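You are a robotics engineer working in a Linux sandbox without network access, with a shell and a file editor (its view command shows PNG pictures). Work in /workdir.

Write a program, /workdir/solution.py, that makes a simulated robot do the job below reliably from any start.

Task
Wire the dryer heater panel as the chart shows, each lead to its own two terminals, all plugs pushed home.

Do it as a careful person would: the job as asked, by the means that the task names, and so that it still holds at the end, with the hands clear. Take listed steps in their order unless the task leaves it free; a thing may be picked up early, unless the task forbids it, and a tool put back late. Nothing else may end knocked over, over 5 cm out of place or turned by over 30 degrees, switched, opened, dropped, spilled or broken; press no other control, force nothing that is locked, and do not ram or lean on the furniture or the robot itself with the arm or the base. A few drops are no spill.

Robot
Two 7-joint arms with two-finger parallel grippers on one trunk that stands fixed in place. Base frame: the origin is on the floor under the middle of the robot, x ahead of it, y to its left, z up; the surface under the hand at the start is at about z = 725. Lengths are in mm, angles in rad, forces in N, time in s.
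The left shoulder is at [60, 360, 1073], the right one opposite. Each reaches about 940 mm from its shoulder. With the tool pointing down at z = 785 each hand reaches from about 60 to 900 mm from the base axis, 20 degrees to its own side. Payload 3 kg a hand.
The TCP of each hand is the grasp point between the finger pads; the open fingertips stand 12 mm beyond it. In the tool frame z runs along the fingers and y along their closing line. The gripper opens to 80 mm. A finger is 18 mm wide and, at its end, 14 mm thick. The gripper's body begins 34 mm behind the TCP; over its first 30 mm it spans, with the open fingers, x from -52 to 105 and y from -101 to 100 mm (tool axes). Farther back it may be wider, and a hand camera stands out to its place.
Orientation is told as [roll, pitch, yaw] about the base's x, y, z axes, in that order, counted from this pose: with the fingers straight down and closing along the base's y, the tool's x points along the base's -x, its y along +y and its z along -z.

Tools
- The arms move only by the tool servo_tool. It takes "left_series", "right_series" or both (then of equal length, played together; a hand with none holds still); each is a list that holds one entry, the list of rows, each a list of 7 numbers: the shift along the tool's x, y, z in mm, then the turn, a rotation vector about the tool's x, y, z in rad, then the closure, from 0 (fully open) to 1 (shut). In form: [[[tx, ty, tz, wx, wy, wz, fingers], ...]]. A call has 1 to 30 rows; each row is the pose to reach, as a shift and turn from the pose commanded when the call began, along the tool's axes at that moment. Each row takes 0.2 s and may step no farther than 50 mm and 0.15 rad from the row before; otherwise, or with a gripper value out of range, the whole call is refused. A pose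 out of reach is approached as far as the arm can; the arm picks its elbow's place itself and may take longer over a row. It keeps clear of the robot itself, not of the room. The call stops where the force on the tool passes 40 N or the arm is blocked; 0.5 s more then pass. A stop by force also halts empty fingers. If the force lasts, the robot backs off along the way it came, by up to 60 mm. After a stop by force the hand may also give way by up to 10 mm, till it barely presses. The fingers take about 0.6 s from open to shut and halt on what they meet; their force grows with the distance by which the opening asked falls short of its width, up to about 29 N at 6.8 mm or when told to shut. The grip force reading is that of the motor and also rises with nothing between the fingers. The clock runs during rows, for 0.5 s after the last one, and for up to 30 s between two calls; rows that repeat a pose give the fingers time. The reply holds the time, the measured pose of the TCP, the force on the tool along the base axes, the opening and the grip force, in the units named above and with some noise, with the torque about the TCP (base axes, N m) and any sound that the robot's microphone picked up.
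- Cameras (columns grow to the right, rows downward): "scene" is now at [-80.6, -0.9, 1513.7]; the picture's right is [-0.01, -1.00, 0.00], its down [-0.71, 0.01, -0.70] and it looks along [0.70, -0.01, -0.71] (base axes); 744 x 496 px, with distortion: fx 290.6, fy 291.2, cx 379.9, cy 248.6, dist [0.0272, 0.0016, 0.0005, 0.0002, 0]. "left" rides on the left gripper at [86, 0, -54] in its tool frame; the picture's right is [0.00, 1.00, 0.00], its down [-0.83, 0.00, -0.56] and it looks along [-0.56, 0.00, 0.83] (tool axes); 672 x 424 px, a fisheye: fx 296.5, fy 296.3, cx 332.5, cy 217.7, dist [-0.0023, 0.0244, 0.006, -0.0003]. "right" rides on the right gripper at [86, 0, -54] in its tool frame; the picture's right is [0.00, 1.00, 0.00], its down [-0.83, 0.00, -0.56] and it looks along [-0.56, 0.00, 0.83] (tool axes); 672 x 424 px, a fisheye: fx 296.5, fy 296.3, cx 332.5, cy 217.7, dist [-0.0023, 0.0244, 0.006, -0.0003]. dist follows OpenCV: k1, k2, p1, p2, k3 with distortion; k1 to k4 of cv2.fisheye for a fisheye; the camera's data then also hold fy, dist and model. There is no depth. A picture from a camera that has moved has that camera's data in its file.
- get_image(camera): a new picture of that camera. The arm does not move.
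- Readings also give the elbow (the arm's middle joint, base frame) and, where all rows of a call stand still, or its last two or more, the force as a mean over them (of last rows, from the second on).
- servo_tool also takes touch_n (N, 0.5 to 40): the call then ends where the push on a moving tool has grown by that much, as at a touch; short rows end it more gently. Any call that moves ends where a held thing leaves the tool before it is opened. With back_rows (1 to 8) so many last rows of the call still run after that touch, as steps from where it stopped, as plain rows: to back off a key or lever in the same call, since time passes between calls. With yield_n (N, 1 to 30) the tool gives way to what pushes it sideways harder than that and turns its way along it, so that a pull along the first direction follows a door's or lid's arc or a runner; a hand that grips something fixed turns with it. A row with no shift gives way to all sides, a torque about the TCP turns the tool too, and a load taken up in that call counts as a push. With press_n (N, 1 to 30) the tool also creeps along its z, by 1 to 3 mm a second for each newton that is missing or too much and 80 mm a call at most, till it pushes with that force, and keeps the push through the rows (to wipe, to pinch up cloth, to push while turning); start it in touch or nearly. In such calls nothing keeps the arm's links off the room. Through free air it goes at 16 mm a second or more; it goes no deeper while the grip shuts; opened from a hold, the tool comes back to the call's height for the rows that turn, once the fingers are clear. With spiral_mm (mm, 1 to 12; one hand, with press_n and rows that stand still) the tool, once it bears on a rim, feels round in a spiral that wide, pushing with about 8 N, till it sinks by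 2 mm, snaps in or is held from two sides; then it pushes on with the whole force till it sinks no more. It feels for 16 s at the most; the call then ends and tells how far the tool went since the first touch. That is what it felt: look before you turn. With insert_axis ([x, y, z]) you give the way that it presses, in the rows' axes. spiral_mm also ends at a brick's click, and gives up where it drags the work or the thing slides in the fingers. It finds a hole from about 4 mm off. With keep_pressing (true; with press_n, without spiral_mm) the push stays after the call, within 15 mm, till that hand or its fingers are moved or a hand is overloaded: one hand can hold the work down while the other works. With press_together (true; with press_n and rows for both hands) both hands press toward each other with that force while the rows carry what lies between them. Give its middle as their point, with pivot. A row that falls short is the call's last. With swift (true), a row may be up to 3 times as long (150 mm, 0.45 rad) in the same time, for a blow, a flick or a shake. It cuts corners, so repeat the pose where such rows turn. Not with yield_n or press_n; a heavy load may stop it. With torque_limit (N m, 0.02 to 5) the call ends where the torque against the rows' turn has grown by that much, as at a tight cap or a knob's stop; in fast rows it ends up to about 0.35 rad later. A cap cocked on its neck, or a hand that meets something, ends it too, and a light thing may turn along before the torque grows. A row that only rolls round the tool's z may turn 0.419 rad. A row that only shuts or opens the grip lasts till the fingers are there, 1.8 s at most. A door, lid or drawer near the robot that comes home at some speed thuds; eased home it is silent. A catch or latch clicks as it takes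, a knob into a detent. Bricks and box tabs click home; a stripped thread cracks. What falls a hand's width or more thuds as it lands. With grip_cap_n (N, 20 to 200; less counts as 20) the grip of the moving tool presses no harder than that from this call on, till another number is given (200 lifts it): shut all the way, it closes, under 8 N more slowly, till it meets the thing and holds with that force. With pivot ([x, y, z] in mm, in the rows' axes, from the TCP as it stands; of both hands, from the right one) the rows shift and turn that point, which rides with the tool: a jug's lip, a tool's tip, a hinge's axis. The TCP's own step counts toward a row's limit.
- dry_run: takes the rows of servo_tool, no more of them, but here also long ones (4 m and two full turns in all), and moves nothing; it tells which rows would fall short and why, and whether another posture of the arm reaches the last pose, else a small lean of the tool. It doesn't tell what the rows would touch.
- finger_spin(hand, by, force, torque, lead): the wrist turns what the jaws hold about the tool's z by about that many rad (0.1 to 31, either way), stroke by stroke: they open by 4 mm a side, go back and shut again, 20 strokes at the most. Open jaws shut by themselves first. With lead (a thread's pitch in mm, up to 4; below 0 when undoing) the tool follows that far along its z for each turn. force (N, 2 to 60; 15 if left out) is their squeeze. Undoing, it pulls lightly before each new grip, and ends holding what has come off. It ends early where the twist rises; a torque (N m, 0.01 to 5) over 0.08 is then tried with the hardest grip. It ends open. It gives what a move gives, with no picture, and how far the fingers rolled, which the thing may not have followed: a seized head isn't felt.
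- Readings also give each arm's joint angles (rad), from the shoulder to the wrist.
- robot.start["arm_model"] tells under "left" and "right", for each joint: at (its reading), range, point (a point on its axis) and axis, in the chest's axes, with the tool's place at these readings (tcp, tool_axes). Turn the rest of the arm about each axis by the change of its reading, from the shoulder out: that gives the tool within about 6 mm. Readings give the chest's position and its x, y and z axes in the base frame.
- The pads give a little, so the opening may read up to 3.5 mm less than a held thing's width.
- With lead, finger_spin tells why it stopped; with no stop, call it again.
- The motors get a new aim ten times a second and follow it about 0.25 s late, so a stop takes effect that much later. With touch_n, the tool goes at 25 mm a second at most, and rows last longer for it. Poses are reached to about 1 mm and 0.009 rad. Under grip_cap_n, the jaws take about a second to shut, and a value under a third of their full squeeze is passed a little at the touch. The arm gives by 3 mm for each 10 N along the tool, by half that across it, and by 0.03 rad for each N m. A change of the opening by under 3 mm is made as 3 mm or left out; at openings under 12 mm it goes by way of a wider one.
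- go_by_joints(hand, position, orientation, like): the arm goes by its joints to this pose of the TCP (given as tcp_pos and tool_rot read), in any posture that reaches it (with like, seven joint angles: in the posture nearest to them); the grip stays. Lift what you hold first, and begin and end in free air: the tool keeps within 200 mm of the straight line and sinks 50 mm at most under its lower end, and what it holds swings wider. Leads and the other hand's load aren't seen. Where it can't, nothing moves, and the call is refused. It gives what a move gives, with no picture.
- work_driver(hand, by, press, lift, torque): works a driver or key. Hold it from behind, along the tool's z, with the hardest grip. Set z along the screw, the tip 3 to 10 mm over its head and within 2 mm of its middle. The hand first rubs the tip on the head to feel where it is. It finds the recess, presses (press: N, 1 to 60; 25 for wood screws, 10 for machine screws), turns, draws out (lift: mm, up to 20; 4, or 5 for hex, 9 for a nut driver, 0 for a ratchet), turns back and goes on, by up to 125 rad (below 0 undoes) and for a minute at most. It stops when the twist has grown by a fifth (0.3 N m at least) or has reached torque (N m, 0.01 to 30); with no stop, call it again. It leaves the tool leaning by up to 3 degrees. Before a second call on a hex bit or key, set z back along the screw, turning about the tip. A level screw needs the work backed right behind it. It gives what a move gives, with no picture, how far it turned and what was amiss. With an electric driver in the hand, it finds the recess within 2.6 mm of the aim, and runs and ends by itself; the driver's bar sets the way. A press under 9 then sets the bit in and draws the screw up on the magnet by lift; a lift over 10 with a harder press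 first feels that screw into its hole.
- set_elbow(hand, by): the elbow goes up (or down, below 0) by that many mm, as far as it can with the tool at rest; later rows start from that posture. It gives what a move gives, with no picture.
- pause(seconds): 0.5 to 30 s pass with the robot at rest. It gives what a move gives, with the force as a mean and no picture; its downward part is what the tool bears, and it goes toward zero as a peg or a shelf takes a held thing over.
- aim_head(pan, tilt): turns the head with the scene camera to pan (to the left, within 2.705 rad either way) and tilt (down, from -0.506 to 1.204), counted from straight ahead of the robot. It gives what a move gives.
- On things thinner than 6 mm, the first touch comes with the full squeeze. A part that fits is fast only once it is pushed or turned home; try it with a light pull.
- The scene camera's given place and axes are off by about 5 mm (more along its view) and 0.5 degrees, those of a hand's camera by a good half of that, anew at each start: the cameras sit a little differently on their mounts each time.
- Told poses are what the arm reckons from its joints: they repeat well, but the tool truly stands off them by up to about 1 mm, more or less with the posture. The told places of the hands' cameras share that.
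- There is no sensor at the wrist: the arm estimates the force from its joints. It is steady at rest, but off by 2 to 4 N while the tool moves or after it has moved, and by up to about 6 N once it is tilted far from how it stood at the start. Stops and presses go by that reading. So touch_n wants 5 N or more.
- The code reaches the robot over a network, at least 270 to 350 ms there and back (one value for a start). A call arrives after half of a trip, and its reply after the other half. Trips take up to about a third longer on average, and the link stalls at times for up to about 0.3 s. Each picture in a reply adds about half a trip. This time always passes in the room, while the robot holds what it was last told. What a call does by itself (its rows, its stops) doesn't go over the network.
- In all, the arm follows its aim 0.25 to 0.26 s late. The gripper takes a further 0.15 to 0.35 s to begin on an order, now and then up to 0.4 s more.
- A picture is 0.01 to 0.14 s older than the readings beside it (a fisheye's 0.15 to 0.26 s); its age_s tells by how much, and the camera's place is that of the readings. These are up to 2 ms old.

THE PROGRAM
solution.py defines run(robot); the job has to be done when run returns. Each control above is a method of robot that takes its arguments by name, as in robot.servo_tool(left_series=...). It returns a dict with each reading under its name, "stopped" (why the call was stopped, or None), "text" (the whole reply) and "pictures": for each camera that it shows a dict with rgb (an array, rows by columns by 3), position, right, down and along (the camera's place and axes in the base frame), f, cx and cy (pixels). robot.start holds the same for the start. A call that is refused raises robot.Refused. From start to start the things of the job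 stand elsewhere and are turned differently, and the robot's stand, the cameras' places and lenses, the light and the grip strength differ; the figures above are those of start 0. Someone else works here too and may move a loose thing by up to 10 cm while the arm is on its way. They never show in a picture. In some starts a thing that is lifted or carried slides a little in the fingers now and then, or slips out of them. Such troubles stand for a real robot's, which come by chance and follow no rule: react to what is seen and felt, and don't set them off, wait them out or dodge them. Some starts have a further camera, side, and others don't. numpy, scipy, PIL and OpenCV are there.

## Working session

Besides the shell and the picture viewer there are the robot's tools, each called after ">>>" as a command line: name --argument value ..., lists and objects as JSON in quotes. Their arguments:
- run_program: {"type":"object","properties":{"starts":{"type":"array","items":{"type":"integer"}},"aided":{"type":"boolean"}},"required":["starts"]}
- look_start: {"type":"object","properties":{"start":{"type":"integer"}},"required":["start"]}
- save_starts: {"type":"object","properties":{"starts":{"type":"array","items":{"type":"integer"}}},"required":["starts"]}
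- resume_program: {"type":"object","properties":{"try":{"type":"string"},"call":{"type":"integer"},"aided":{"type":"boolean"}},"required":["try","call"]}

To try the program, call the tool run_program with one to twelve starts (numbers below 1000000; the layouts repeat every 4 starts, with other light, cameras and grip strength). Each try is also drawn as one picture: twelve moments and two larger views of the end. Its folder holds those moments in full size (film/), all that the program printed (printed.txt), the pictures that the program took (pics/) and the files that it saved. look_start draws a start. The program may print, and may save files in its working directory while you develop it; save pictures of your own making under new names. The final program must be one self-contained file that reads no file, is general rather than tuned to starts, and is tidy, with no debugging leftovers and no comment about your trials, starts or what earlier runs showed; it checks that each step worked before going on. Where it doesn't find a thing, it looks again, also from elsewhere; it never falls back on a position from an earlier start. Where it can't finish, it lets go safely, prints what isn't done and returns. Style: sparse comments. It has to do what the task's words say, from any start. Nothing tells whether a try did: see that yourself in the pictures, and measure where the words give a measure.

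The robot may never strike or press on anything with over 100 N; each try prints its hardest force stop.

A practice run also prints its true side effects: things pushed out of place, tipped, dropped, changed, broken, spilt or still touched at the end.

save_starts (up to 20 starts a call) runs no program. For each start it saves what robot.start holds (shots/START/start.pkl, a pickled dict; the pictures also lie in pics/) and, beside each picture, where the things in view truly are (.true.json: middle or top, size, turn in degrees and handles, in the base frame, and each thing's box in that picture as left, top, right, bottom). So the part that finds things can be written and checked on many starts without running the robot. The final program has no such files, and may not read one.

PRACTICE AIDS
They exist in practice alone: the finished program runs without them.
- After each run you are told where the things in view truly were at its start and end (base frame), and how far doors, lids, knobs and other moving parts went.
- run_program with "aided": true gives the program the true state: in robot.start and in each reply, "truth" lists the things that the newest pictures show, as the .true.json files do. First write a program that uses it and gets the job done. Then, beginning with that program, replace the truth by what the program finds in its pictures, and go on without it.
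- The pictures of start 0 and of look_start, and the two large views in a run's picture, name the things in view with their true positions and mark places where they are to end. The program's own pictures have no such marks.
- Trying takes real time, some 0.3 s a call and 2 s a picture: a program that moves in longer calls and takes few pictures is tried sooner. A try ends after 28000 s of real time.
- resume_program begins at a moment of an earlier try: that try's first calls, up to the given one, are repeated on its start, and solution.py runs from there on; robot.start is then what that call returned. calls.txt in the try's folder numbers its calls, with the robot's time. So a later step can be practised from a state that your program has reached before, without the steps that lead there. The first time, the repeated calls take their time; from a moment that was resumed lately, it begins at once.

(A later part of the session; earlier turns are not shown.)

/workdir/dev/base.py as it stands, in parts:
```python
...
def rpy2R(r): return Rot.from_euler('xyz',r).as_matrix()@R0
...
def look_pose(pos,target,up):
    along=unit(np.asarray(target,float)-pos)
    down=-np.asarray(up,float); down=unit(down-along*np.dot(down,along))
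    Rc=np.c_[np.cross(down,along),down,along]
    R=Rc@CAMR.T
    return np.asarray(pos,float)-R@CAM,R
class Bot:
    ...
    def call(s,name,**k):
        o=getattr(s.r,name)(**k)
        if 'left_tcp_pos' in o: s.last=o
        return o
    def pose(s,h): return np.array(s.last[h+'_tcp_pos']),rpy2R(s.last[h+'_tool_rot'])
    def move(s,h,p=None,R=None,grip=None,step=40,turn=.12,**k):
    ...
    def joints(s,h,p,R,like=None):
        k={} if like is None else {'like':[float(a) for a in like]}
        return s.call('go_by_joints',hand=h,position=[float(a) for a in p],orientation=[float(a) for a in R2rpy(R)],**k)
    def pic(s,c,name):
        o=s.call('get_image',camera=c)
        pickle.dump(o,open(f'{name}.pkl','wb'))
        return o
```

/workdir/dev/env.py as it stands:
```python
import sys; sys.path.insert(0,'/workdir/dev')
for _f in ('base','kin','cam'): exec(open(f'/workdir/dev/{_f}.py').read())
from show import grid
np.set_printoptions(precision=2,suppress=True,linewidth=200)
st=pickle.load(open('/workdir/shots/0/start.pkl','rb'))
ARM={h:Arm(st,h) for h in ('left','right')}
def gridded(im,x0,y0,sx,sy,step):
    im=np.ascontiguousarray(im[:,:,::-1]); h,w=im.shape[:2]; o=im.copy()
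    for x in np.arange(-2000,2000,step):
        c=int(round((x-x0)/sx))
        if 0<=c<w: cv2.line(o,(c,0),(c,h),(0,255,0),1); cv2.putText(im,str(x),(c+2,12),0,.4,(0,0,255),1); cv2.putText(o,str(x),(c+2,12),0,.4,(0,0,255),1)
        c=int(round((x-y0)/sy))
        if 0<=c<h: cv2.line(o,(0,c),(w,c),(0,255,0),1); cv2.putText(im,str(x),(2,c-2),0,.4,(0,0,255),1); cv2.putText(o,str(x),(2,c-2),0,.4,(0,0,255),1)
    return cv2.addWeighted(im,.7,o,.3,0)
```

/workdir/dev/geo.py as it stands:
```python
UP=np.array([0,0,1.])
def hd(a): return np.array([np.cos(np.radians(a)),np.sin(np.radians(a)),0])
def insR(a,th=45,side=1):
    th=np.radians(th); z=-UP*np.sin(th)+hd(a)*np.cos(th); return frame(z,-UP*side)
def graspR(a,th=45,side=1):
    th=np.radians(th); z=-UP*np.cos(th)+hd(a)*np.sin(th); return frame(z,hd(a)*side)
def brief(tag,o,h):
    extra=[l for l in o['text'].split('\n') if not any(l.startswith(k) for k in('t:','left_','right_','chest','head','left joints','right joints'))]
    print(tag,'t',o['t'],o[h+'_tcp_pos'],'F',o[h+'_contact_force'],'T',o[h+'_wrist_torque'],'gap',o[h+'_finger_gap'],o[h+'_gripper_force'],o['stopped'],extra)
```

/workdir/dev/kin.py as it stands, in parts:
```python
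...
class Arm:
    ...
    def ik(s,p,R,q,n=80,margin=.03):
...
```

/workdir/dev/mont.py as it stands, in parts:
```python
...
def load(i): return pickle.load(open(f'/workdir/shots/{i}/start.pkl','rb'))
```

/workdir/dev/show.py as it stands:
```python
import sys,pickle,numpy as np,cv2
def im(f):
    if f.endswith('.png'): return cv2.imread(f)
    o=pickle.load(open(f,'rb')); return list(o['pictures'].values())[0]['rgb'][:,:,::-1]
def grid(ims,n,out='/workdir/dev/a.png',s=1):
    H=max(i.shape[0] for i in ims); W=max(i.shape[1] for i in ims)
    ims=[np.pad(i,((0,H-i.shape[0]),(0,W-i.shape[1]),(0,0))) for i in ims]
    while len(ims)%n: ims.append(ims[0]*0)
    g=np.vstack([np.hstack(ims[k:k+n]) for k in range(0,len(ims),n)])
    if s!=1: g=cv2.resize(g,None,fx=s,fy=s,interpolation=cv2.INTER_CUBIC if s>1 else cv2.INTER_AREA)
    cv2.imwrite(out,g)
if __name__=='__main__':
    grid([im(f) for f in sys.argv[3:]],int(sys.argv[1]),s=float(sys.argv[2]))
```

>>> resume_program --try "runs/006_start0" --call 33 --aided true

```text
start 0: the program ran to its end; ended at 50 s after 9 calls; force stops 0; side effects: heater blue lead a is still touched; heater blue lead b is still touched; heater blue lead is still touched; picture: runs/007_start0/film.png
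truly, at the start (base frame, mm): red lead middle [766.0, -244.0, 728.0]; red plug middle [640.0, -283.0, 730.0], turned -173.0 degrees; red plug middle [882.0, -177.0, 730.0], turned -150.0 degrees; orange lead middle [742.0, 393.0, 728.0]; orange plug middle [609.0, 413.0, 730.0], turned 178.0 degrees; orange plug middle [875.0, 374.0, 730.0], turned 164.0 degrees; yellow lead middle [787.0, 302.0, 728.0]; yellow plug middle [652.0, 296.0, 730.0], turned -171.0 degrees; yellow plug middle [921.0, 309.0, 730.0], turned 176.0 degrees; blue lead middle [694.0, 272.0, 728.0]; blue plug middle [559.0, 267.0, 730.0], turned -170.0 degrees; blue plug middle [828.0, 278.0, 730.0], turned 177.0 degrees; purple lead middle [790.0, -241.0, 729.0]; purple plug middle [658.0, -212.0, 730.0], turned 160.0 degrees; purple plug middle [923.0, -261.0, 730.0], turned -174.0 degrees; white lead middle [792.0, -363.0, 728.0]
truly, at the end (base frame, mm): red lead middle [766.0, -244.0, 728.0]; red plug middle [640.0, -283.0, 730.0], turned -173.0 degrees; red plug middle [882.0, -177.0, 730.0], turned -150.0 degrees; orange lead middle [742.0, 393.0, 728.0]; orange plug middle [609.0, 413.0, 730.0], turned 178.0 degrees; orange plug middle [875.0, 374.0, 730.0], turned 164.0 degrees; yellow lead middle [787.0, 302.0, 728.0]; yellow plug middle [652.0, 296.0, 730.0], turned -171.0 degrees; blue lead middle [655.0, 61.0, 891.0]; blue plug middle [638.0, 102.0, 872.0], turned -75.0 degrees; blue plug middle [641.0, 66.0, 794.0], turned -64.0 degrees; purple lead middle [790.0, -241.0, 729.0]; purple plug middle [658.0, -212.0, 730.0], turned 160.0 degrees; purple plug middle [923.0, -261.0, 730.0], turned -174.0 degrees; white lead middle [792.0, -363.0, 728.0]; white plug middle [658.0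, -372.0, 730.0], turned -171.0 degrees
_finger_gap: 10.9
left_gripper_force: 28.5
left_joint angles: [-0.407, 0.791, 0.815, 1.581, -2.861, -0.571, 1.806]
left_elbow: [326.1, 409.0, 1255.0]
left hand out of reach, approached as far as the arm can: row 1 (row 1: joint 5, 6 at its end (1 is at the shoulder); short by 9.0 mm and 0.017 rad)
right_tcp_pos: [636.9, 54.9, 800.0]
right_tool_rot: [-0.005, -0.785, 1.227]
right_contact_force: [0.2, 2.1, -3.4]
right_wrist_torque: [0.18, -0.11, -0.09]
right_finger_gap: 10.5
right_gripper_force: 29.0
right_joint angles: [-0.126, 1.045, 0.808, 1.888, 0.229, -0.101, -1.272]
right_elbow: [367.1, -338.9, 1182.0]
left joints allow a turn about the tool's z of: [5.411, -0.349]
chest position: [0.3, -0.1, 1073.2]
chest axes: [[1.0, 0.0, -0.0003], [0.0, 1.0, 0.0001], [0.0003, -0.0001, 1.0]]
head pan, tilt: [-0.01, 0.796]
a t 42.8 [624.7, 99.0, 953.5] F [-3.5, 0.2, 0.2] T [0.03, -0.21, 0.39] gap 10.9 28.8 None ['left hand out of reach, approached as far as the arm can: row 1 (row 1: joint 5, 6 at its end (1 is at the shoulder); short by 29.0 mm and 0.07 rad)']
a t 43.9 [627.5, 99.0, 943.8] F [-3.4, 0.3, 0.3] T [-0.04, -0.23, 0.44] gap 10.9 29.5 None ['left hand out of reach, approached as far as the arm can: row 1 (row 1: joint 5, 6 at its end (1 is at the shoulder); short by 20.0 mm and 0.052 rad)']
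a t 45.0 [629.4, 95.1, 935.3] F [-3.2, 0.2, 0.5] T [0.02, -0.16, 0.32] gap 10.9 28.6 None ['left hand out of reach, approached as far as the arm can: row 1 (row 1: joint 5, 6 at its end (1 is at the shoulder); short by 18.0 mm and 0.052 rad)']
a t 46.2 [632.1, 111.5, 908.1] F [-2.8, 0.9, -1.7] T [-0.12, -0.31, 0.33] gap 10.9 28.8 None ['left hand out of reach, approached as far as the arm can: row 2 (row 2: joint 5, 6 at its end (1 is at the shoulder); short by 31.0 mm and 0.035 rad)']
a t 47.3 [634.2, 114.0, 890.3] F [-4.7, 0.4, 0.2] T [0.04, -0.25, 0.43] gap 10.9 28.7 None ['left hand out of reach, approached as far as the arm can: row 1 (row 1: joint 5, 6 at its end (1 is at the shoulder); short by 9.0 mm and 0.017 rad)']
a t 48.4 [636.2, 111.4, 878.7] F [-4.6, 0.4, 0.2] T [-0.11, -0.28, 0.4] gap 10.9 29.3 None ['left hand out of reach, approached as far as the arm can: row 1 (row 1: joint 5, 6 at its end (1 is at the shoulder); short by 20.0 mm and 0.035 rad)']
k0 [([638.0, 102.0, 872.0], 1, -75.0, [851.0, 893.0]), ([641.0, 66.0, 794.0], 1, -64.0, [773.0, 815.0])]
k1 [([638.0, 102.0, 872.0], 1, -75.0, [851.0, 893.0]), ([641.0, 66.0, 794.0], 1, -64.0, [773.0, 815.0])]
```

```bash
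cd /workdir; cat > dev/e6.py <<'E'
def plugs(b,h,name,col='blue'):
    o=b.pic(h,name); T=[t for t in o['truth'] if t['name']==col+' plug']
    print(name,[(t['centre'],t['tilt'],t['yaw'],t['foot_top_z']) for t in T]); return T
def run(robot):
    b=Bot(robot); h='left'; r='right'
    c=np.array([641,66.3,794.]); p,R=b.pose(r); tip=R.T@(c-UP*21-p); print('tip',tip)
    b.move(h,grip=0)
    p,R=b.pose(h); A=Arm(START,h)
    p,R=look_pose(np.array([600,110,850.]),[688,10,775],[0,0,-1])
    q=A.ik(p,R,A.at,200); print(q,p)
    b.move(h,b.pose(h)[0]+[0,60,50])
    o=b.joints(h,p,R,q); brief('j',o,h); print(o['left_joint angles'])
    R=insR(45); S=np.array([688.5,11,761])
    b.move(r,b.pose(r)[0]+UP*30)
    brief('over',b.move(r,S+UP*30-R@tip,R),r)
    brief('over',b.move(r,S+UP*4-R@tip,R),r)
    brief('over',b.move(r,S+UP*4-R@tip,R),r)
    plugs(b,r,'i0');plugs(b,h,'i1')
    for k in range(12):
        brief('d',b.move(r,S+UP*(2-k)-R@tip,R),r)
        brief('  p',b.call('pause',seconds=.5),r)
        if k%3==2: plugs(b,r,f'j{k}');plugs(b,h,f'k{k}')
E
(cat dev/base.py dev/kin.py dev/geo.py; python3 -c "
import pickle
d=pickle.load(open('shots/0/start.pkl','rb')); print('START=',{k:d[k] for k in ('arm_model','chest axes','chest position')})"; cat dev/e6.py) > solution.py
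```

```text
(no output)
```

>>> resume_program --try "runs/006_start0" --call 33 --aided true

```text
start 0: the program crashed; ended at 44 s after 3 calls; force stops 0; side effects: heater blue lead b is still touched; picture: runs/008_start0/film.png
truly, at the start (base frame, mm): red lead middle [766.0, -244.0, 728.0]; red plug middle [640.0, -283.0, 730.0], turned -173.0 degrees; red plug middle [882.0, -177.0, 730.0], turned -150.0 degrees; orange lead middle [742.0, 393.0, 728.0]; orange plug middle [609.0, 413.0, 730.0], turned 178.0 degrees; orange plug middle [875.0, 374.0, 730.0], turned 164.0 degrees; yellow lead middle [787.0, 302.0, 728.0]; yellow plug middle [652.0, 296.0, 730.0], turned -171.0 degrees; yellow plug middle [921.0, 309.0, 730.0], turned 176.0 degrees; blue lead middle [694.0, 272.0, 728.0]; blue plug middle [559.0, 267.0, 730.0], turned -170.0 degrees; blue plug middle [828.0, 278.0, 730.0], turned 177.0 degrees; purple lead middle [790.0, -241.0, 729.0]; purple plug middle [658.0, -212.0, 730.0], turned 160.0 degrees; purple plug middle [923.0, -261.0, 730.0], turned -174.0 degrees; white lead middle [792.0, -363.0, 728.0]
truly, at the end (base frame, mm): red lead middle [766.0, -244.0, 728.0]; red plug middle [640.0, -283.0, 730.0], turned -173.0 degrees; red plug middle [882.0, -177.0, 730.0], turned -150.0 degrees; orange lead middle [742.0, 393.0, 728.0]; orange plug middle [609.0, 413.0, 730.0], turned 178.0 degrees; orange plug middle [875.0, 374.0, 730.0], turned 164.0 degrees; yellow lead middle [787.0, 302.0, 728.0]; yellow plug middle [652.0, 296.0, 730.0], turned -171.0 degrees; blue lead middle [593.0, 142.0, 810.0]; blue plug middle [566.0, 193.0, 740.0], turned -71.0 degrees; blue plug middle [641.0, 67.0,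 794.0], turned -63.0 degrees; purple lead middle [790.0, -241.0, 729.0]; purple plug middle [658.0, -212.0, 730.0], turned 160.0 degrees; purple plug middle [923.0, -261.0, 730.0], turned -174.0 degrees; white lead middle [792.0, -363.0, 728.0]; white plug middle [658.0, -372.0, 730.0], turned -171.0 degrees
tip [1.06167063e+01 2.69828273e-02 2.77361645e+01]
[ 0.12872484  0.6769844   0.3544813   1.96185405 -0.08206699  0.11921271
 -0.40615349] [666.75598281  34.14092862 839.94813209]
Traceback (most recent call last):
  File "solution.py", line 101, in run
    o=b.joints(h,p,R,q); brief('j',o,h); print(o['left_joint angles'])
  File "solution.py", line 43, in joints
    return s.call('go_by_joints',hand=h,position=[float(a) for a in p],orientation=[float(a) for a in R2rpy(R)],**k)
           ~~~~~~^^^^^^^^^^^^^^^^^^^^^^^^^^^^^^^^^^^^^^^^^^^^^^^^^^^^^^^^^^^^^^^^^^^^^^^^^^^^^^^^^^^^^^^^^^^^^^^^^^^
  File "solution.py", line 24, in call
    o=getattr(s.r,name)(**k)
Refused: it found no way there; nothing moved
```

```bash
cd /workdir; sed -i 's/np.array(\[600,110,850.\])/np.array([660,220,860.])/' dev/e6.py; python3 -c "
import pickle
d=pickle.load(open('shots/0/start.pkl','rb')); print('START=',{k:d[k] for k in ('arm_model','chest axes','chest position')})" > dev/start0.py; cat dev/base.py dev/kin.py dev/geo.py dev/start0.py dev/e6.py > solution.py
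```

```text
(no output)
```

>>> resume_program --try "runs/006_start0" --call 33 --aided true

```text
start 0: the program ran to its end; ended at 89 s after 41 calls; force stops 0; side effects: heater blue lead b is still touched; picture: runs/009_start0/film.png
truly, at the start (base frame, mm): red lead middle [766.0, -244.0, 728.0]; red plug middle [640.0, -283.0, 730.0], turned -173.0 degrees; red plug middle [882.0, -177.0, 730.0], turned -150.0 degrees; orange lead middle [742.0, 393.0, 728.0]; orange plug middle [609.0, 413.0, 730.0], turned 178.0 degrees; orange plug middle [875.0, 374.0, 730.0], turned 164.0 degrees; yellow lead middle [787.0, 302.0, 728.0]; yellow plug middle [652.0, 296.0, 730.0], turned -171.0 degrees; yellow plug middle [921.0, 309.0, 730.0], turned 176.0 degrees; blue lead middle [694.0, 272.0, 728.0]; blue plug middle [559.0, 267.0, 730.0], turned -170.0 degrees; blue plug middle [828.0, 278.0, 730.0], turned 177.0 degrees; purple lead middle [790.0, -241.0, 729.0]; purple plug middle [658.0, -212.0, 730.0], turned 160.0 degrees; purple plug middle [923.0, -261.0, 730.0], turned -174.0 degrees; white lead middle [792.0, -363.0, 728.0]
truly, at the end (base frame, mm): red lead middle [766.0, -244.0, 728.0]; red plug middle [640.0, -283.0, 730.0], turned -173.0 degrees; red plug middle [882.0, -177.0, 730.0], turned -150.0 degrees; orange lead middle [742.0, 393.0, 728.0]; orange plug middle [609.0, 413.0, 730.0], turned 178.0 degrees; yellow lead middle [787.0, 302.0, 728.0]; yellow plug middle [652.0, 296.0, 730.0], turned -171.0 degrees; blue lead middle [645.0, 93.0, 794.0]; blue plug middle [613.0, 140.0, 737.0], turned -58.0 degrees; blue plug middle [690.0, 11.0, 772.0], turned -93.0 degrees; purple lead middle [790.0,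 -241.0, 729.0]; purple plug middle [658.0, -212.0, 730.0], turned 160.0 degrees; purple plug middle [923.0, -261.0, 730.0], turned -174.0 degrees; white lead middle [792.0, -363.0, 728.0]; white plug middle [658.0, -372.0, 730.0], turned -171.0 degrees; white plug middle [927.0, -353.0, 730.0], turned -180.0 degrees
688.0, 11.0, 782.0], 0, -89.0, [761.0, 803.0])]
k2 [([613.0, 139.0, 738.0], 55, -57.0, [722.0, 754.0]), ([688.0, 11.0, 782.0], 0, -89.0, [761.0, 803.0])]
d t 64.7 [679.9, 1.7, 787.6] F [-0.4, 0.8, -1.2] T [0.04, -0.14, -0.1] gap 10.5 28.9 None []
  p t 66.1 [679.8, 1.8, 787.5] F [0.4, -0.4, -1.1] T [0.01, -0.16, -0.12] gap 10.5 28.8 None []
d t 67.2 [680.2, 1.9, 786.7] F [-1.1, -1.9, 1.1] T [0.04, -0.26, -0.24] gap 10.5 29.1 None []
  p t 68.5 [680.2, 1.9, 786.7] F [-0.9, -2.2, 0.6] T [0.03, -0.26, -0.23] gap 10.5 28.9 None []
d t 69.5 [680.3, 2.0, 786.2] F [-1.5, -2.1, 2.8] T [0.0, -0.25, -0.2] gap 10.1 29.0 None []
  p t 70.9 [680.4, 1.9, 786.1] F [-1.1, -2.1, 2.7] T [0.0, -0.25, -0.2] gap 10.1 29.0 None []
j5 [([613.0, 139.0, 738.0], 56, -62.0, [721.0, 754.0]), ([689.0, 11.0, 780.0], 2, -90.0, [759.0, 801.0])]
k5 [([613.0, 139.0, 738.0], 56, -62.0, [721.0, 754.0]), ([689.0, 11.0, 780.0], 2, -90.0, [759.0, 801.0])]
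d t 73.0 [680.2, 2.4, 785.3] F [0.3, -3.4, 4.3] T [0.03, -0.31, -0.11] gap 10.1 29.0 None []
  p t 74.4 [680.2, 2.4, 785.3] F [0.2, -3.5, 4.2] T [0.04, -0.31, -0.1] gap 10.1 28.8 None []
d t 75.4 [680.6, 2.3, 783.5] F [0.7, -2.3, 6.1] T [-0.09, -0.25, -0.12] gap 10.1 29.3 None []
  p t 76.8 [680.6, 2.3, 783.5] F [0.9, -2.1, 5.8] T [-0.1, -0.25, -0.12] gap 10.1 29.4 None []
d t 77.9 [680.3, 2.6, 783.2] F [1.9, -2.8, 5.8] T [-0.04, -0.35, -0.05] gap 10.1 29.0 None []
  p t 79.3 [680.3, 2.6, 783.2] F [2.1, -2.8, 6.2] T [-0.03, -0.36, -0.04] gap 10.1 29.2 None []
j8 [([613.0, 139.0, 737.0], 58, -59.0, [721.0, 753.0]), ([690.0, 11.0, 777.0], 1, -91.0, [756.0, 798.0])]
k8 [([613.0, 139.0, 737.0], 58, -59.0, [721.0, 753.0]), ([690.0, 11.0, 777.0], 1, -91.0, [756.0, 798.0])]
d t 81.4 [680.5, 2.2, 782.4] F [1.0, -2.1, 9.1] T [0.04, -0.34, -0.07] gap 10.1 29.2 None []
  p t 82.8 [680.5, 2.2, 782.4] F [1.0, -2.3, 9.1] T [0.02, -0.34, -0.08] gap 10.1 28.9 None []
d t 84.0 [680.4, 2.5, 778.2] F [5.1, -1.3, 4.2] T [0.07, -0.25, -0.11] gap 10.1 28.5 None ['heard: snap']
  p t 85.4 [680.3, 2.5, 778.2] F [4.9, -1.2, 4.1] T [0.08, -0.22, -0.11] gap 10.1 29.2 None []
d t 86.5 [680.3, 2.4, 778.2] F [4.6, -1.3, 3.8] T [0.09, -0.22, -0.17] gap 10.1 28.9 None []
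  p t 87.9 [680.3, 2.4, 778.2] F [4.7, -1.1, 4.0] T [0.09, -0.22, -0.16] gap 10.1 29.6 None []
j11 [([613.0, 140.0, 737.0], 59, -58.0, [722.0, 753.0]), ([690.0, 11.0, 772.0], 2, -93.0, [751.0, 793.0])]
k11 [([613.0, 140.0, 737.0], 59, -58.0, [722.0, 753.0]), ([690.0, 11.0, 772.0], 2, -93.0, [751.0, 793.0])]
```

```bash
cd /workdir/runs/009_start0; head -20 printed.txt; python3 - <<'E'
exec(open('/workdir/dev/env.py').read())
from show import im
grid([im(f+'.pkl') for f in ('i0','i1','j11','k11')],2,s=1.4)
E
```

```text
tip [1.06167063e+01 2.69828273e-02 2.77361645e+01]
[-0.29513719  0.66653215  0.64469832  1.95572482  0.41379466  0.45058905
 -1.59796147] [673.41405119 119.39461608 863.25882748]
j t 49.3 [673.2, 118.8, 863.0] F [-3.8, 1.1, -0.8] T [-0.15, -0.28, 0.25] gap 80.0 0.2 None []
[-0.304, 0.67, 0.654, 1.957, 0.403, 0.449, -1.59]
over t 52.0 [680.5, 2.1, 818.1] F [-0.5, 3.1, -3.6] T [-0.11, -0.14, -0.18] gap 10.5 29.1 None []
over t 53.1 [679.5, 3.7, 792.8] F [-0.2, 2.4, -3.3] T [-0.03, -0.11, -0.13] gap 10.5 29.2 None []
over t 54.2 [679.6, 2.2, 791.1] F [-0.2, 3.1, -3.0] T [-0.19, -0.18, -0.17] gap 10.5 28.9 None []
i0 [([613.0, 139.0, 738.0], 54, -57.0, [722.0, 755.0]), ([688.0, 11.0, 785.0], 1, -89.0, [764.0, 806.0])]
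i1 [([613.0, 139.0, 738.0], 54, -57.0, [722.0, 755.0]), ([688.0, 11.0, 785.0], 1, -89.0, [764.0, 806.0])]
d t 56.4 [680.6, 2.2, 790.3] F [-1.1, 2.3, -2.2] T [-0.11, -0.11, -0.16] gap 10.5 29.0 None []
  p t 57.7 [680.4, 2.4, 790.1] F [-1.2, 2.3, -2.3] T [-0.11, -0.1, -0.16] gap 10.5 29.3 None []
d t 58.8 [680.3, 2.6, 789.4] F [-0.9, 1.9, -2.0] T [-0.05, -0.11, -0.12] gap 10.5 29.4 None []
  p t 60.1 [680.4, 2.4, 789.4] F [-0.8, 1.9, -2.1] T [-0.05, -0.11, -0.12] gap 10.5 28.8 None []
d t 61.2 [679.5, 2.5, 788.2] F [-0.2, 1.8, -1.6] T [-0.05, -0.02, -0.11] gap 10.5 29.4 None []
  p t 62.6 [679.5, 2.5, 788.2] F [-0.2, 1.8, -1.6] T [-0.05, -0.02, -0.11] gap 10.5 28.9 None []
j2 [([613.0, 139.0, 738.0], 55, -57.0, [722.0, 754.0]), ([688.0, 11.0, 782.0], 0, -89.0, [761.0, 803.0])]
k2 [([613.0, 139.0, 738.0], 55, -57.0, [722.0, 754.0]), ([688.0, 11.0, 782.0], 0, -89.0, [761.0, 803.0])]
d t 64.7 [679.9, 1.7, 787.6] F [-0.4, 0.8, -1.2] T [0.04, -0.14, -0.1] gap 10.5 28.9 None []
  p t 66.1 [679.8, 1.8, 787.5] F [0.4, -0.4, -1.1] T [0.01, -0.16, -0.12] gap 10.5 28.8 None []
```

View /workdir/dev/a.png

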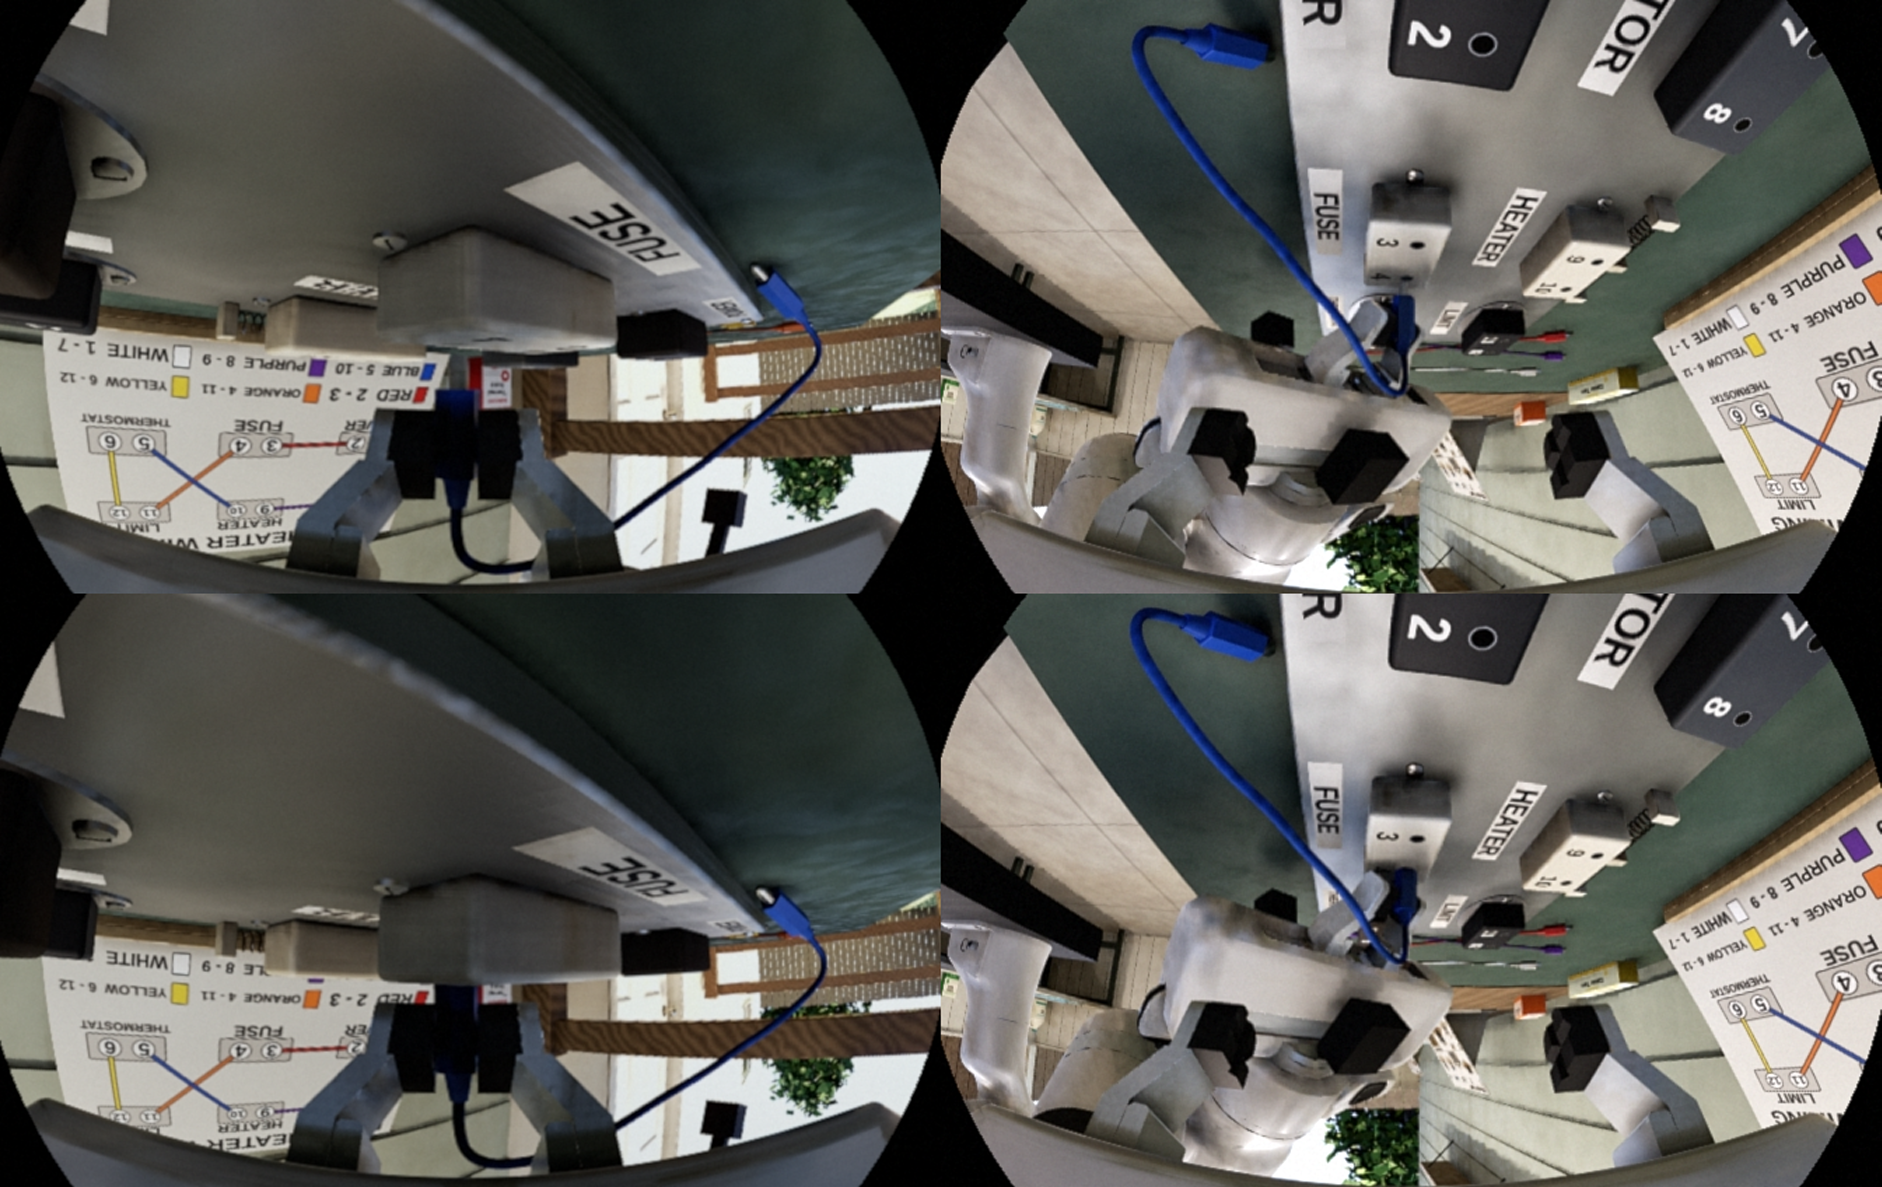

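```bash
cd /workdir; tail -3 runs/009_start0/calls.txt; cat > dev/e7.py <<'E'
def plugs(b,h,name,col='blue'):
    o=b.pic(h,name); T=[t for t in o['truth'] if t['name']==col+' plug']
    print(name,[(t['centre'],t['tilt'],t['yaw'],t['foot_top_z']) for t in T if t['centre'][1]<60]); return T
def run(robot):
    b=Bot(robot); h='left'; r='right'
    p0,R=b.pose(r)
    ax=[float(a) for a in R.T@-UP]
    brief('press',b.move(r,p0-UP*5,R,step=1),r); plugs(b,r,'a')
    for k in range(1,7): brief('pull',b.move(r,p0+UP*k*2,R),r)
    plugs(b,r,'a')
    for off in ([0,0,0],[2,0,0],[0,-2.5,0],[-3.5,0,0],[3,3,0]):
        g=p0+np.array([.5,0,0])+off
        b.move(r,g+UP*14,R); b.move(r,g+UP*12,R);b.move(r,g+UP*12,R)
        print('OFF',off); plugs(b,r,'a')
        brief('touch',b.move(r,g-UP*3,R,step=1.5,touch_n=20),r); plugs(b,r,'a')
        b.move(r,g+UP*14,R,step=3); b.move(r,g+UP*11,R)
        rows=[[0,0,0,0,0,0,1]]*3
        o=b.call('servo_tool',right_series=[rows],press_n=20,spiral_mm=4,insert_axis=ax)
        brief('spiral',o,r); plugs(b,r,'a')
        b.move(r,b.pose(r)[0]+UP*14,R,step=3)
E
cat dev/base.py dev/kin.py dev/geo.py dev/start0.py dev/e7.py > solution.py
```

```text
72 87.9 s pause
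73 88.2 s get_image
74 88.8 s get_image
```

>>> resume_program --try "runs/009_start0" --call 72 --aided true

```text
start 0: the program ran to its end; ended at 206 s after 64 calls; force stops 0; side effects: heater blue lead b is still touched; picture: runs/010_start0/film.png
truly, at the start (base frame, mm): red lead middle [766.0, -244.0, 728.0]; red plug middle [640.0, -283.0, 730.0], turned -173.0 degrees; red plug middle [882.0, -177.0, 730.0], turned -150.0 degrees; orange lead middle [742.0, 393.0, 728.0]; orange plug middle [609.0, 413.0, 730.0], turned 178.0 degrees; orange plug middle [875.0, 374.0, 730.0], turned 164.0 degrees; yellow lead middle [787.0, 302.0, 728.0]; yellow plug middle [652.0, 296.0, 730.0], turned -171.0 degrees; yellow plug middle [921.0, 309.0, 730.0], turned 176.0 degrees; blue lead middle [694.0, 272.0, 728.0]; blue plug middle [559.0, 267.0, 730.0], turned -170.0 degrees; blue plug middle [828.0, 278.0, 730.0], turned 177.0 degrees; purple lead middle [790.0, -241.0, 729.0]; purple plug middle [658.0, -212.0, 730.0], turned 160.0 degrees; purple plug middle [923.0, -261.0, 730.0], turned -174.0 degrees; white lead middle [792.0, -363.0, 728.0]
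truly, at the end (base frame, mm): red lead middle [766.0, -244.0, 728.0]; red plug middle [640.0, -283.0, 730.0], turned -173.0 degrees; red plug middle [882.0, -177.0, 730.0], turned -150.0 degrees; orange lead middle [742.0, 393.0, 728.0]; orange plug middle [609.0, 413.0, 730.0], turned 178.0 degrees; yellow lead middle [787.0, 302.0, 728.0]; yellow plug middle [652.0, 296.0, 730.0], turned -171.0 degrees; blue lead middle [668.0, 98.0, 796.0]; blue plug middle [624.0, 135.0, 735.0], turned -36.0 degrees; blue plug middle [692.0, 11.0, 787.0], turned -104.0 degrees; purple plug middle [658.0, -212.0, 730.0], turned 160.0 degrees; purple plug middle [923.0, -261.0, 730.0], turned -174.0 degrees; white plug middle [658.0, -372.0, 730.0], turned -171.0 degrees; white plug middle [927.0, -353.0, 730.0], turned -180.0 degrees; wiring chart middle [1059.0, 63.0, 861.0], turned -85.0 degrees
0, 785.0], 3, -103.0, [764.0, 806.0])]
touch t 120.9 [682.7, 3.1, 782.8] F [-5.1, 0.5, 10.1] T [0.13, -0.07, -0.1] gap 9.8 29.1 None []
a [([691.0, 12.0, 777.0], 5, -103.0, [756.0, 799.0])]
spiral t 129.4 [681.4, 2.4, 777.2] F [-0.1, 2.4, -1.8] T [0.11, -0.15, -0.16] gap 9.8 29.3 stopped in row 3 (right hand): it sank and bears again, or is held from two sides; the commanded pose is now the measured one ['the right tool went since the first touch: [-2.4, 1.9, -9.8]', 'heard: snap', 'stopped in row 3 (right hand): it sank and bears again, or is held from two sides; the commanded pose is now the measured one']
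a [([690.0, 11.0, 772.0], 2, -104.0, [751.0, 793.0])]
OFF [0, -2.5, 0]
a [([689.0, 9.0, 785.0], 4, -104.0, [764.0, 806.0])]
touch t 138.6 [680.9, 1.6, 781.5] F [-1.5, 4.3, 11.0] T [0.1, 0.0, 0.12] gap 9.8 29.1 None []
a [([690.0, 11.0, 777.0], 1, -104.0, [756.0, 798.0])]
spiral t 153.9 [681.3, 2.5, 775.7] F [1.4, 4.2, -4.7] T [-0.11, -0.14, -0.11] gap 9.8 29.1 stopped in row 3 (right hand): it sank and bears again, or is held from two sides; the commanded pose is now the measured one ['the right tool went since the first touch: [1.5, 2.6, -8.6]', 'heard: snap', 'stopped in row 3 (right hand): it sank and bears again, or is held from two sides; the commanded pose is now the measured one']
a [([690.0, 11.0, 772.0], 2, -102.0, [751.0, 793.0])]
OFF [-3.5, 0, 0]
a [([686.0, 11.0, 787.0], 5, -103.0, [766.0, 808.0])]
touch t 163.0 [678.1, 2.7, 785.3] F [-2.6, -0.1, 12.9] T [0.07, -0.15, -0.09] gap 9.8 29.1 None []
a [([687.0, 11.0, 782.0], 6, -103.0, [760.0, 803.0])]
spiral t 183.7 [676.2, 2.2, 784.2] F [1.3, 5.7, 2.7] T [0.25, -0.31, -0.2] gap 9.8 28.9 None ['the right tool went since the first touch: [-0.2, 0.4, -1.1]']
a [([685.0, 10.0, 781.0], 7, -104.0, [760.0, 803.0])]
OFF [3, 3, 0]
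a [([693.0, 14.0, 788.0], 7, -104.0, [766.0, 809.0])]
touch t 192.9 [683.2, 4.6, 781.4] F [-2.2, 0.3, 8.2] T [0.08, 0.0, 0.06] gap 9.8 28.9 None []
a [([692.0, 13.0, 779.0], 8, -104.0, [757.0, 801.0])]
spiral t 203.4 [682.1, 2.7, 775.7] F [0.8, 2.2, -2.7] T [-0.03, -0.15, -0.15] gap 9.8 29.2 stopped in row 3 (right hand): it sank and bears again, or is held from two sides; the commanded pose is now the measured one ['the right tool went since the first touch: [-2.1, -2.4, -6.2]', 'heard: snap', 'stopped in row 3 (right hand): it sank and bears again, or is held from two sides; the commanded pose is now the measured one']
a [([691.0, 11.0, 774.0], 4, -103.0, [753.0, 795.0])]
```

```bash
cd /workdir; head -22 runs/010_start0/printed.txt | cut -c1-330; python3 -c "
import pickle
o=pickle.load(open('runs/010_start0/a.pkl','rb')); print([t for t in o['truth'] if 'lead' not in t['name'] and 'plug' not in t['name']])"
```

```text
press t 89.7 [680.2, 2.2, 778.3] F [2.3, -1.9, 11.1] T [0.13, -0.23, -0.15] gap 10.1 28.6 None []
a [([690.0, 11.0, 772.0], 2, -93.0, [751.0, 793.0])]
pull t 91.3 [680.3, 2.2, 778.3] F [3.7, -1.5, 7.5] T [0.12, -0.25, -0.16] gap 10.1 29.0 None []
pull t 92.4 [680.3, 2.2, 778.4] F [6.2, -0.9, 0.1] T [0.09, -0.3, -0.12] gap 10.1 28.8 None []
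pull t 93.5 [679.0, 1.8, 778.9] F [5.7, -0.9, -8.2] T [-0.08, -0.12, -0.21] gap 9.8 29.0 None []
pull t 94.8 [678.9, 3.9, 789.2] F [-0.2, 2.0, -4.9] T [-0.02, -0.17, -0.06] gap 9.8 29.1 None ['heard: pop']
pull t 95.9 [679.6, 2.4, 789.2] F [-1.1, 2.3, -5.1] T [0.03, -0.18, -0.14] gap 9.8 29.0 None []
pull t 97.0 [680.7, 2.5, 790.2] F [-1.2, 2.4, -5.0] T [0.03, -0.23, -0.22] gap 9.8 29.5 None []
a [([690.0, 12.0, 784.0], 4, -100.0, [763.0, 805.0])]
OFF [0, 0, 0]
a [([690.0, 11.0, 784.0], 4, -101.0, [763.0, 806.0])]
touch t 104.2 [680.6, 2.2, 782.2] F [-3.7, 0.8, 8.9] T [0.04, -0.19, -0.08] gap 9.8 29.4 None []
a [([690.0, 11.0, 777.0], 0, -102.0, [756.0, 797.0])]
spiral t 111.6 [680.9, 1.8, 777.3] F [-1.9, 2.1, -3.4] T [-0.01, -0.37, -0.17] gap 9.8 29.4 stopped in row 3 (right hand): it sank and bears again, or is held from two sides; the commanded pose is now the measured one ['the right tool went since the first touch: [-0.1, -0.3, -7.8]', 'heard: snap', 'stopped in row 3 (right hand):
a [([690.0, 11.0, 772.0], 0, -102.0, [751.0, 793.0])]
OFF [2, 0, 0]
a [([691.0, 11.0, 785.0], 3, -103.0, [764.0, 806.0])]
touch t 120.9 [682.7, 3.1, 782.8] F [-5.1, 0.5, 10.1] T [0.13, -0.07, -0.1] gap 9.8 29.1 None []
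a [([691.0, 12.0, 777.0], 5, -103.0, [756.0, 799.0])]
spiral t 129.4 [681.4, 2.4, 777.2] F [-0.1, 2.4, -1.8] T [0.11, -0.15, -0.16] gap 9.8 29.3 stopped in row 3 (right hand): it sank and bears again, or is held from two sides; the commanded pose is now the measured one ['the right tool went since the first touch: [-2.4, 1.9, -9.8]', 'heard: snap', 'stopped in row 3 (right hand): i
a [([690.0, 11.0, 772.0], 2, -104.0, [751.0, 793.0])]
OFF [0, -2.5, 0]
[]
```

```bash
cd /workdir; python3 - <<'E'
exec(open('/workdir/dev/env.py').read())
import json,glob
names={}
for f in glob.glob('shots/*/pics/*.true.json'):
    for t in json.load(open(f))['things']: names.setdefault(t['name'],[]).append((f.split('/')[1],t))
print({k:len(v) for k,v in names.items()})
for k,v in names.items():
    if 'plug' not in k and 'lead' not in k: print(k,v[:6])
for i in range(20):
    d=pickle.load(open(f'shots/{i}/start.pkl','rb'))
    for h in ('left','right'):
        c=d['pictures'][h]; R=rpy2R(d[h+'_tool_rot']); p=np.array(d[h+'_tcp_pos'])
        print(i,h[0],R.T@(c['position']-p),R.T@c['along'],R.T@c['right'],c['rgb'].shape,c['f'],c['cx'],c['cy'],c['model'],np.round(c['dist'],3), d['chest position'] if h=='left' else '')
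E
```

```text
{'red lead': 68, 'red plug': 136, 'orange lead': 68, 'orange plug': 136, 'yellow lead': 68, 'yellow plug': 136, 'blue lead': 68, 'blue plug': 136, 'purple lead': 68, 'purple plug': 136, 'white lead': 68}
0 l [ 86.4  -0.2 -54.8] [-0.56 -0.    0.83] [-0.  1.  0.] (424, 672, 3) 296.5 332.5 217.7 fisheye [-0.    0.02  0.01 -0.  ] [-0.0, -0.0, 1073.2]
0 r [ 87.    0.  -54.4] [-0.56 -0.    0.83] [-0.  1.  0.] (424, 672, 3) 296.5 332.5 217.7 fisheye [-0.    0.02  0.01 -0.  ] 
1 l [ 85.6  -0.1 -54.7] [-0.56 -0.    0.83] [-0.  1.  0.] (424, 672, 3) 296.5 332.5 217.7 fisheye [-0.    0.02  0.01 -0.  ] [0.3, -0.0, 1073.2]
1 r [ 85.8  -1.2 -54.6] [-0.56 -0.    0.83] [-0.  1.  0.] (424, 672, 3) 296.5 332.5 217.7 fisheye [-0.    0.02  0.01 -0.  ] 
2 l [ 85.59   0.53 -54.57] [-0.56  0.    0.83] [0. 1. 0.] (424, 672, 3) 296.5 332.5 217.7 fisheye [-0.    0.02  0.01 -0.  ] [-0.1, -0.1, 1072.8]
2 r [ 85.2  -1.1 -54.6] [-0.56  0.    0.83] [0. 1. 0.] (424, 672, 3) 296.5 332.5 217.7 fisheye [-0.    0.02  0.01 -0.  ] 
3 l [ 85.6   0.5 -54.8] [-0.56  0.    0.83] [0. 1. 0.] (424, 672, 3) 296.5 332.5 217.7 fisheye [-0.    0.02  0.01 -0.  ] [0.1, 0.1, 1073.0]
3 r [ 85.4  -0.8 -54.5] [-0.56 -0.    0.83] [0. 1. 0.] (424, 672, 3) 296.5 332.5 217.7 fisheye [-0.    0.02  0.01 -0.  ] 
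4 l [ 85.49   0.26 -54.77] [-0.56 -0.    0.83] [-0.  1. -0.] (424, 672, 3) 296.5 332.5 217.7 fisheye [-0.    0.02  0.01 -0.  ] [-0.0, 0.0, 1073.1]
4 r [ 84.81  -0.8  -54.53] [-0.56 -0.    0.83] [-0.  1.  0.] (424, 672, 3) 296.5 332.5 217.7 fisheye [-0.    0.02  0.01 -0.  ] 
5 l [ 86.3   1.  -54.9] [-0.56 -0.    0.83] [-0.  1.  0.] (424, 672, 3) 296.5 332.5 217.7 fisheye [-0.    0.02  0.01 -0.  ] [-0.0, 0.1, 1072.9]
5 r [ 84.5  -0.2 -54.4] [-0.56  0.    0.83] [-0.  1. -0.] (424, 672, 3) 296.5 332.5 217.7 fisheye [-0.    0.02  0.01 -0.  ] 
6 l [ 85.9  -0.4 -54.7] [-0.56 -0.    0.83] [-0.  1.  0.] (424, 672, 3) 296.5 332.5 217.7 fisheye [-0.    0.02  0.01 -0.  ] [0.1, -0.0, 1072.9]
6 r [ 88.2  -0.7 -53.8] [-0.56 -0.    0.83] [-0.  1.  0.] (424, 672, 3) 296.5 332.5 217.7 fisheye [-0.    0.02  0.01 -0.  ] 
7 l [ 86.79  -0.37 -54.67] [-0.56 -0.    0.83] [-0.  1.  0.] (424, 672, 3) 296.5 332.5 217.7 fisheye [-0.    0.02  0.01 -0.  ] [0.1, -0.0, 1073.1]
7 r [ 86.8   0.9 -54.2] [-0.56 -0.    0.83] [-0.  1.  0.] (424, 672, 3) 296.5 332.5 217.7 fisheye [-0.    0.02  0.01 -0.  ] 
8 l [ 86.6  -0.6 -54.8] [-0.56 -0.    0.83] [-0.  1.  0.] (424, 672, 3) 296.5 332.5 217.7 fisheye [-0.    0.02  0.01 -0.  ] [0.2, 0.1, 1072.9]
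8 r [ 87.7    0.12 -54.6 ] [-0.56 -0.    0.83] [0. 1. 0.] (424, 672, 3) 296.5 332.5 217.7 fisheye [-0.    0.02  0.01 -0.  ] 
9 l [ 85.59  -0.1  -54.77] [-0.56 -0.    0.83] [-0.  1. -0.] (424, 672, 3) 296.5 332.5 217.7 fisheye [-0.    0.02  0.01 -0.  ] [0.1, -0.1, 1072.9]
9 r [ 86.    -1.27 -54.5 ] [-0.56  0.    0.83] [ 0.  1. -0.] (424, 672, 3) 296.5 332.5 217.7 fisheye [-0.    0.02  0.01 -0.  ] 
10 l [ 87.    -0.11 -54.9 ] [-0.56 -0.    0.83] [0. 1. 0.] (424, 672, 3) 296.5 332.5 217.7 fisheye [-0.    0.02  0.01 -0.  ] [-0.1, 0.0, 1072.9]
10 r [ 86.49   1.4  -54.07] [-0.56  0.    0.83] [0. 1. 0.] (424, 672, 3) 296.5 332.5 217.7 fisheye [-0.    0.02  0.01 -0.  ] 
11 l [ 86.51   0.7  -54.73] [-0.56  0.    0.83] [0. 1. 0.] (424, 672, 3) 296.5 332.5 217.7 fisheye [-0.    0.02  0.01 -0.  ] [0.1, 0.1, 1073.0]
11 r [ 85.5    0.87 -54.4 ] [-0.56 -0.    0.83] [-0.  1.  0.] (424, 672, 3) 296.5 332.5 217.7 fisheye [-0.    0.02  0.01 -0.  ] 
12 l [ 86.7    0.56 -54.6 ] [-0.56  0.    0.83] [-0.  1. -0.] (424, 672, 3) 296.5 332.5 217.7 fisheye [-0.    0.02  0.01 -0.  ] [-0.2, 0.1, 1073.1]
12 r [ 85.91   0.9  -54.73] [-0.56  0.    0.83] [-0.  1. -0.] (424, 672, 3) 296.5 332.5 217.7 fisheye [-0.    0.02  0.01 -0.  ] 
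13 l [ 85.8    0.66 -55.  ] [-0.56  0.    0.83] [0. 1. 0.] (424, 672, 3) 296.5 332.5 217.7 fisheye [-0.    0.02  0.01 -0.  ] [-0.1, -0.1, 1073.1]
13 r [ 81.8   -0.36 -50.46] [-0.56  0.    0.83] [0. 1. 0.] (424, 672, 3) 296.5 332.5 217.7 fisheye [-0.    0.02  0.01 -0.  ] 
14 l [ 86.3   0.4 -54.6] [-0.56 -0.    0.83] [-0.  1.  0.] (424, 672, 3) 296.5 332.5 217.7 fisheye [-0.    0.02  0.01 -0.  ] [-0.0, 0.2, 1073.0]
14 r [ 85.9   1.3 -54.4] [-0.56 -0.    0.83] [-0.  1. -0.] (424, 672, 3) 296.5 332.5 217.7 fisheye [-0.    0.02  0.01 -0.  ] 
15 l [ 85.9    0.52 -54.9 ] [-0.56  0.    0.83] [ 0.  1. -0.] (424, 672, 3) 296.5 332.5 217.7 fisheye [-0.    0.02  0.01 -0.  ] [0.1, 0.1, 1073.1]
15 r [ 85.1  -0.2 -54.4] [-0.56  0.    0.83] [ 0.  1. -0.] (424, 672, 3) 296.5 332.5 217.7 fisheye [-0.    0.02  0.01 -0.  ] 
16 l [ 85.3   0.1 -54.7] [-0.56  0.    0.83] [ 0.  1. -0.] (424, 672, 3) 296.5 332.5 217.7 fisheye [-0.    0.02  0.01 -0.  ] [-0.1, 0.0, 1073.0]
16 r [ 85.99  -1.2  -54.37] [-0.56  0.    0.83] [-0.  1. -0.] (424, 672, 3) 296.5 332.5 217.7 fisheye [-0.    0.02  0.01 -0.  ] 
17 l [ 86.91  -0.1  -54.53] [-0.56 -0.    0.83] [0. 1. 0.] (424, 672, 3) 296.5 332.5 217.7 fisheye [-0.    0.02  0.01 -0.  ] [-0.1, -0.0, 1072.9]
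17 r [ 86.5   1.  -54.3] [-0.56 -0.    0.83] [0. 1. 0.] (424, 672, 3) 296.5 332.5 217.7 fisheye [-0.    0.02  0.01 -0.  ] 
18 l [ 87.   -0.5 -54.8] [-0.56  0.    0.83] [ 0.  1. -0.] (424, 672, 3) 296.5 332.5 217.7 fisheye [-0.    0.02  0.01 -0.  ] [0.1, 0.0, 1073.0]
18 r [ 87.59   0.58 -54.48] [-0.56  0.    0.83] [ 0.  1. -0.] (424, 672, 3) 296.5 332.5 217.7 fisheye [-0.    0.02  0.01 -0.  ] 
19 l [ 86.49  -0.3  -54.87] [-0.56 -0.    0.83] [0. 1. 0.] (424, 672, 3) 296.5 332.5 217.7 fisheye [-0.    0.02  0.01 -0.  ] [-0.1, -0.1, 1072.9]
19 r [ 86.9   0.5 -54.4] [-0.56 -0.    0.83] [-0.  1.  0.] (424, 672, 3) 296.5 332.5 217.7 fisheye [-0.    0.02  0.01 -0.  ] 
```

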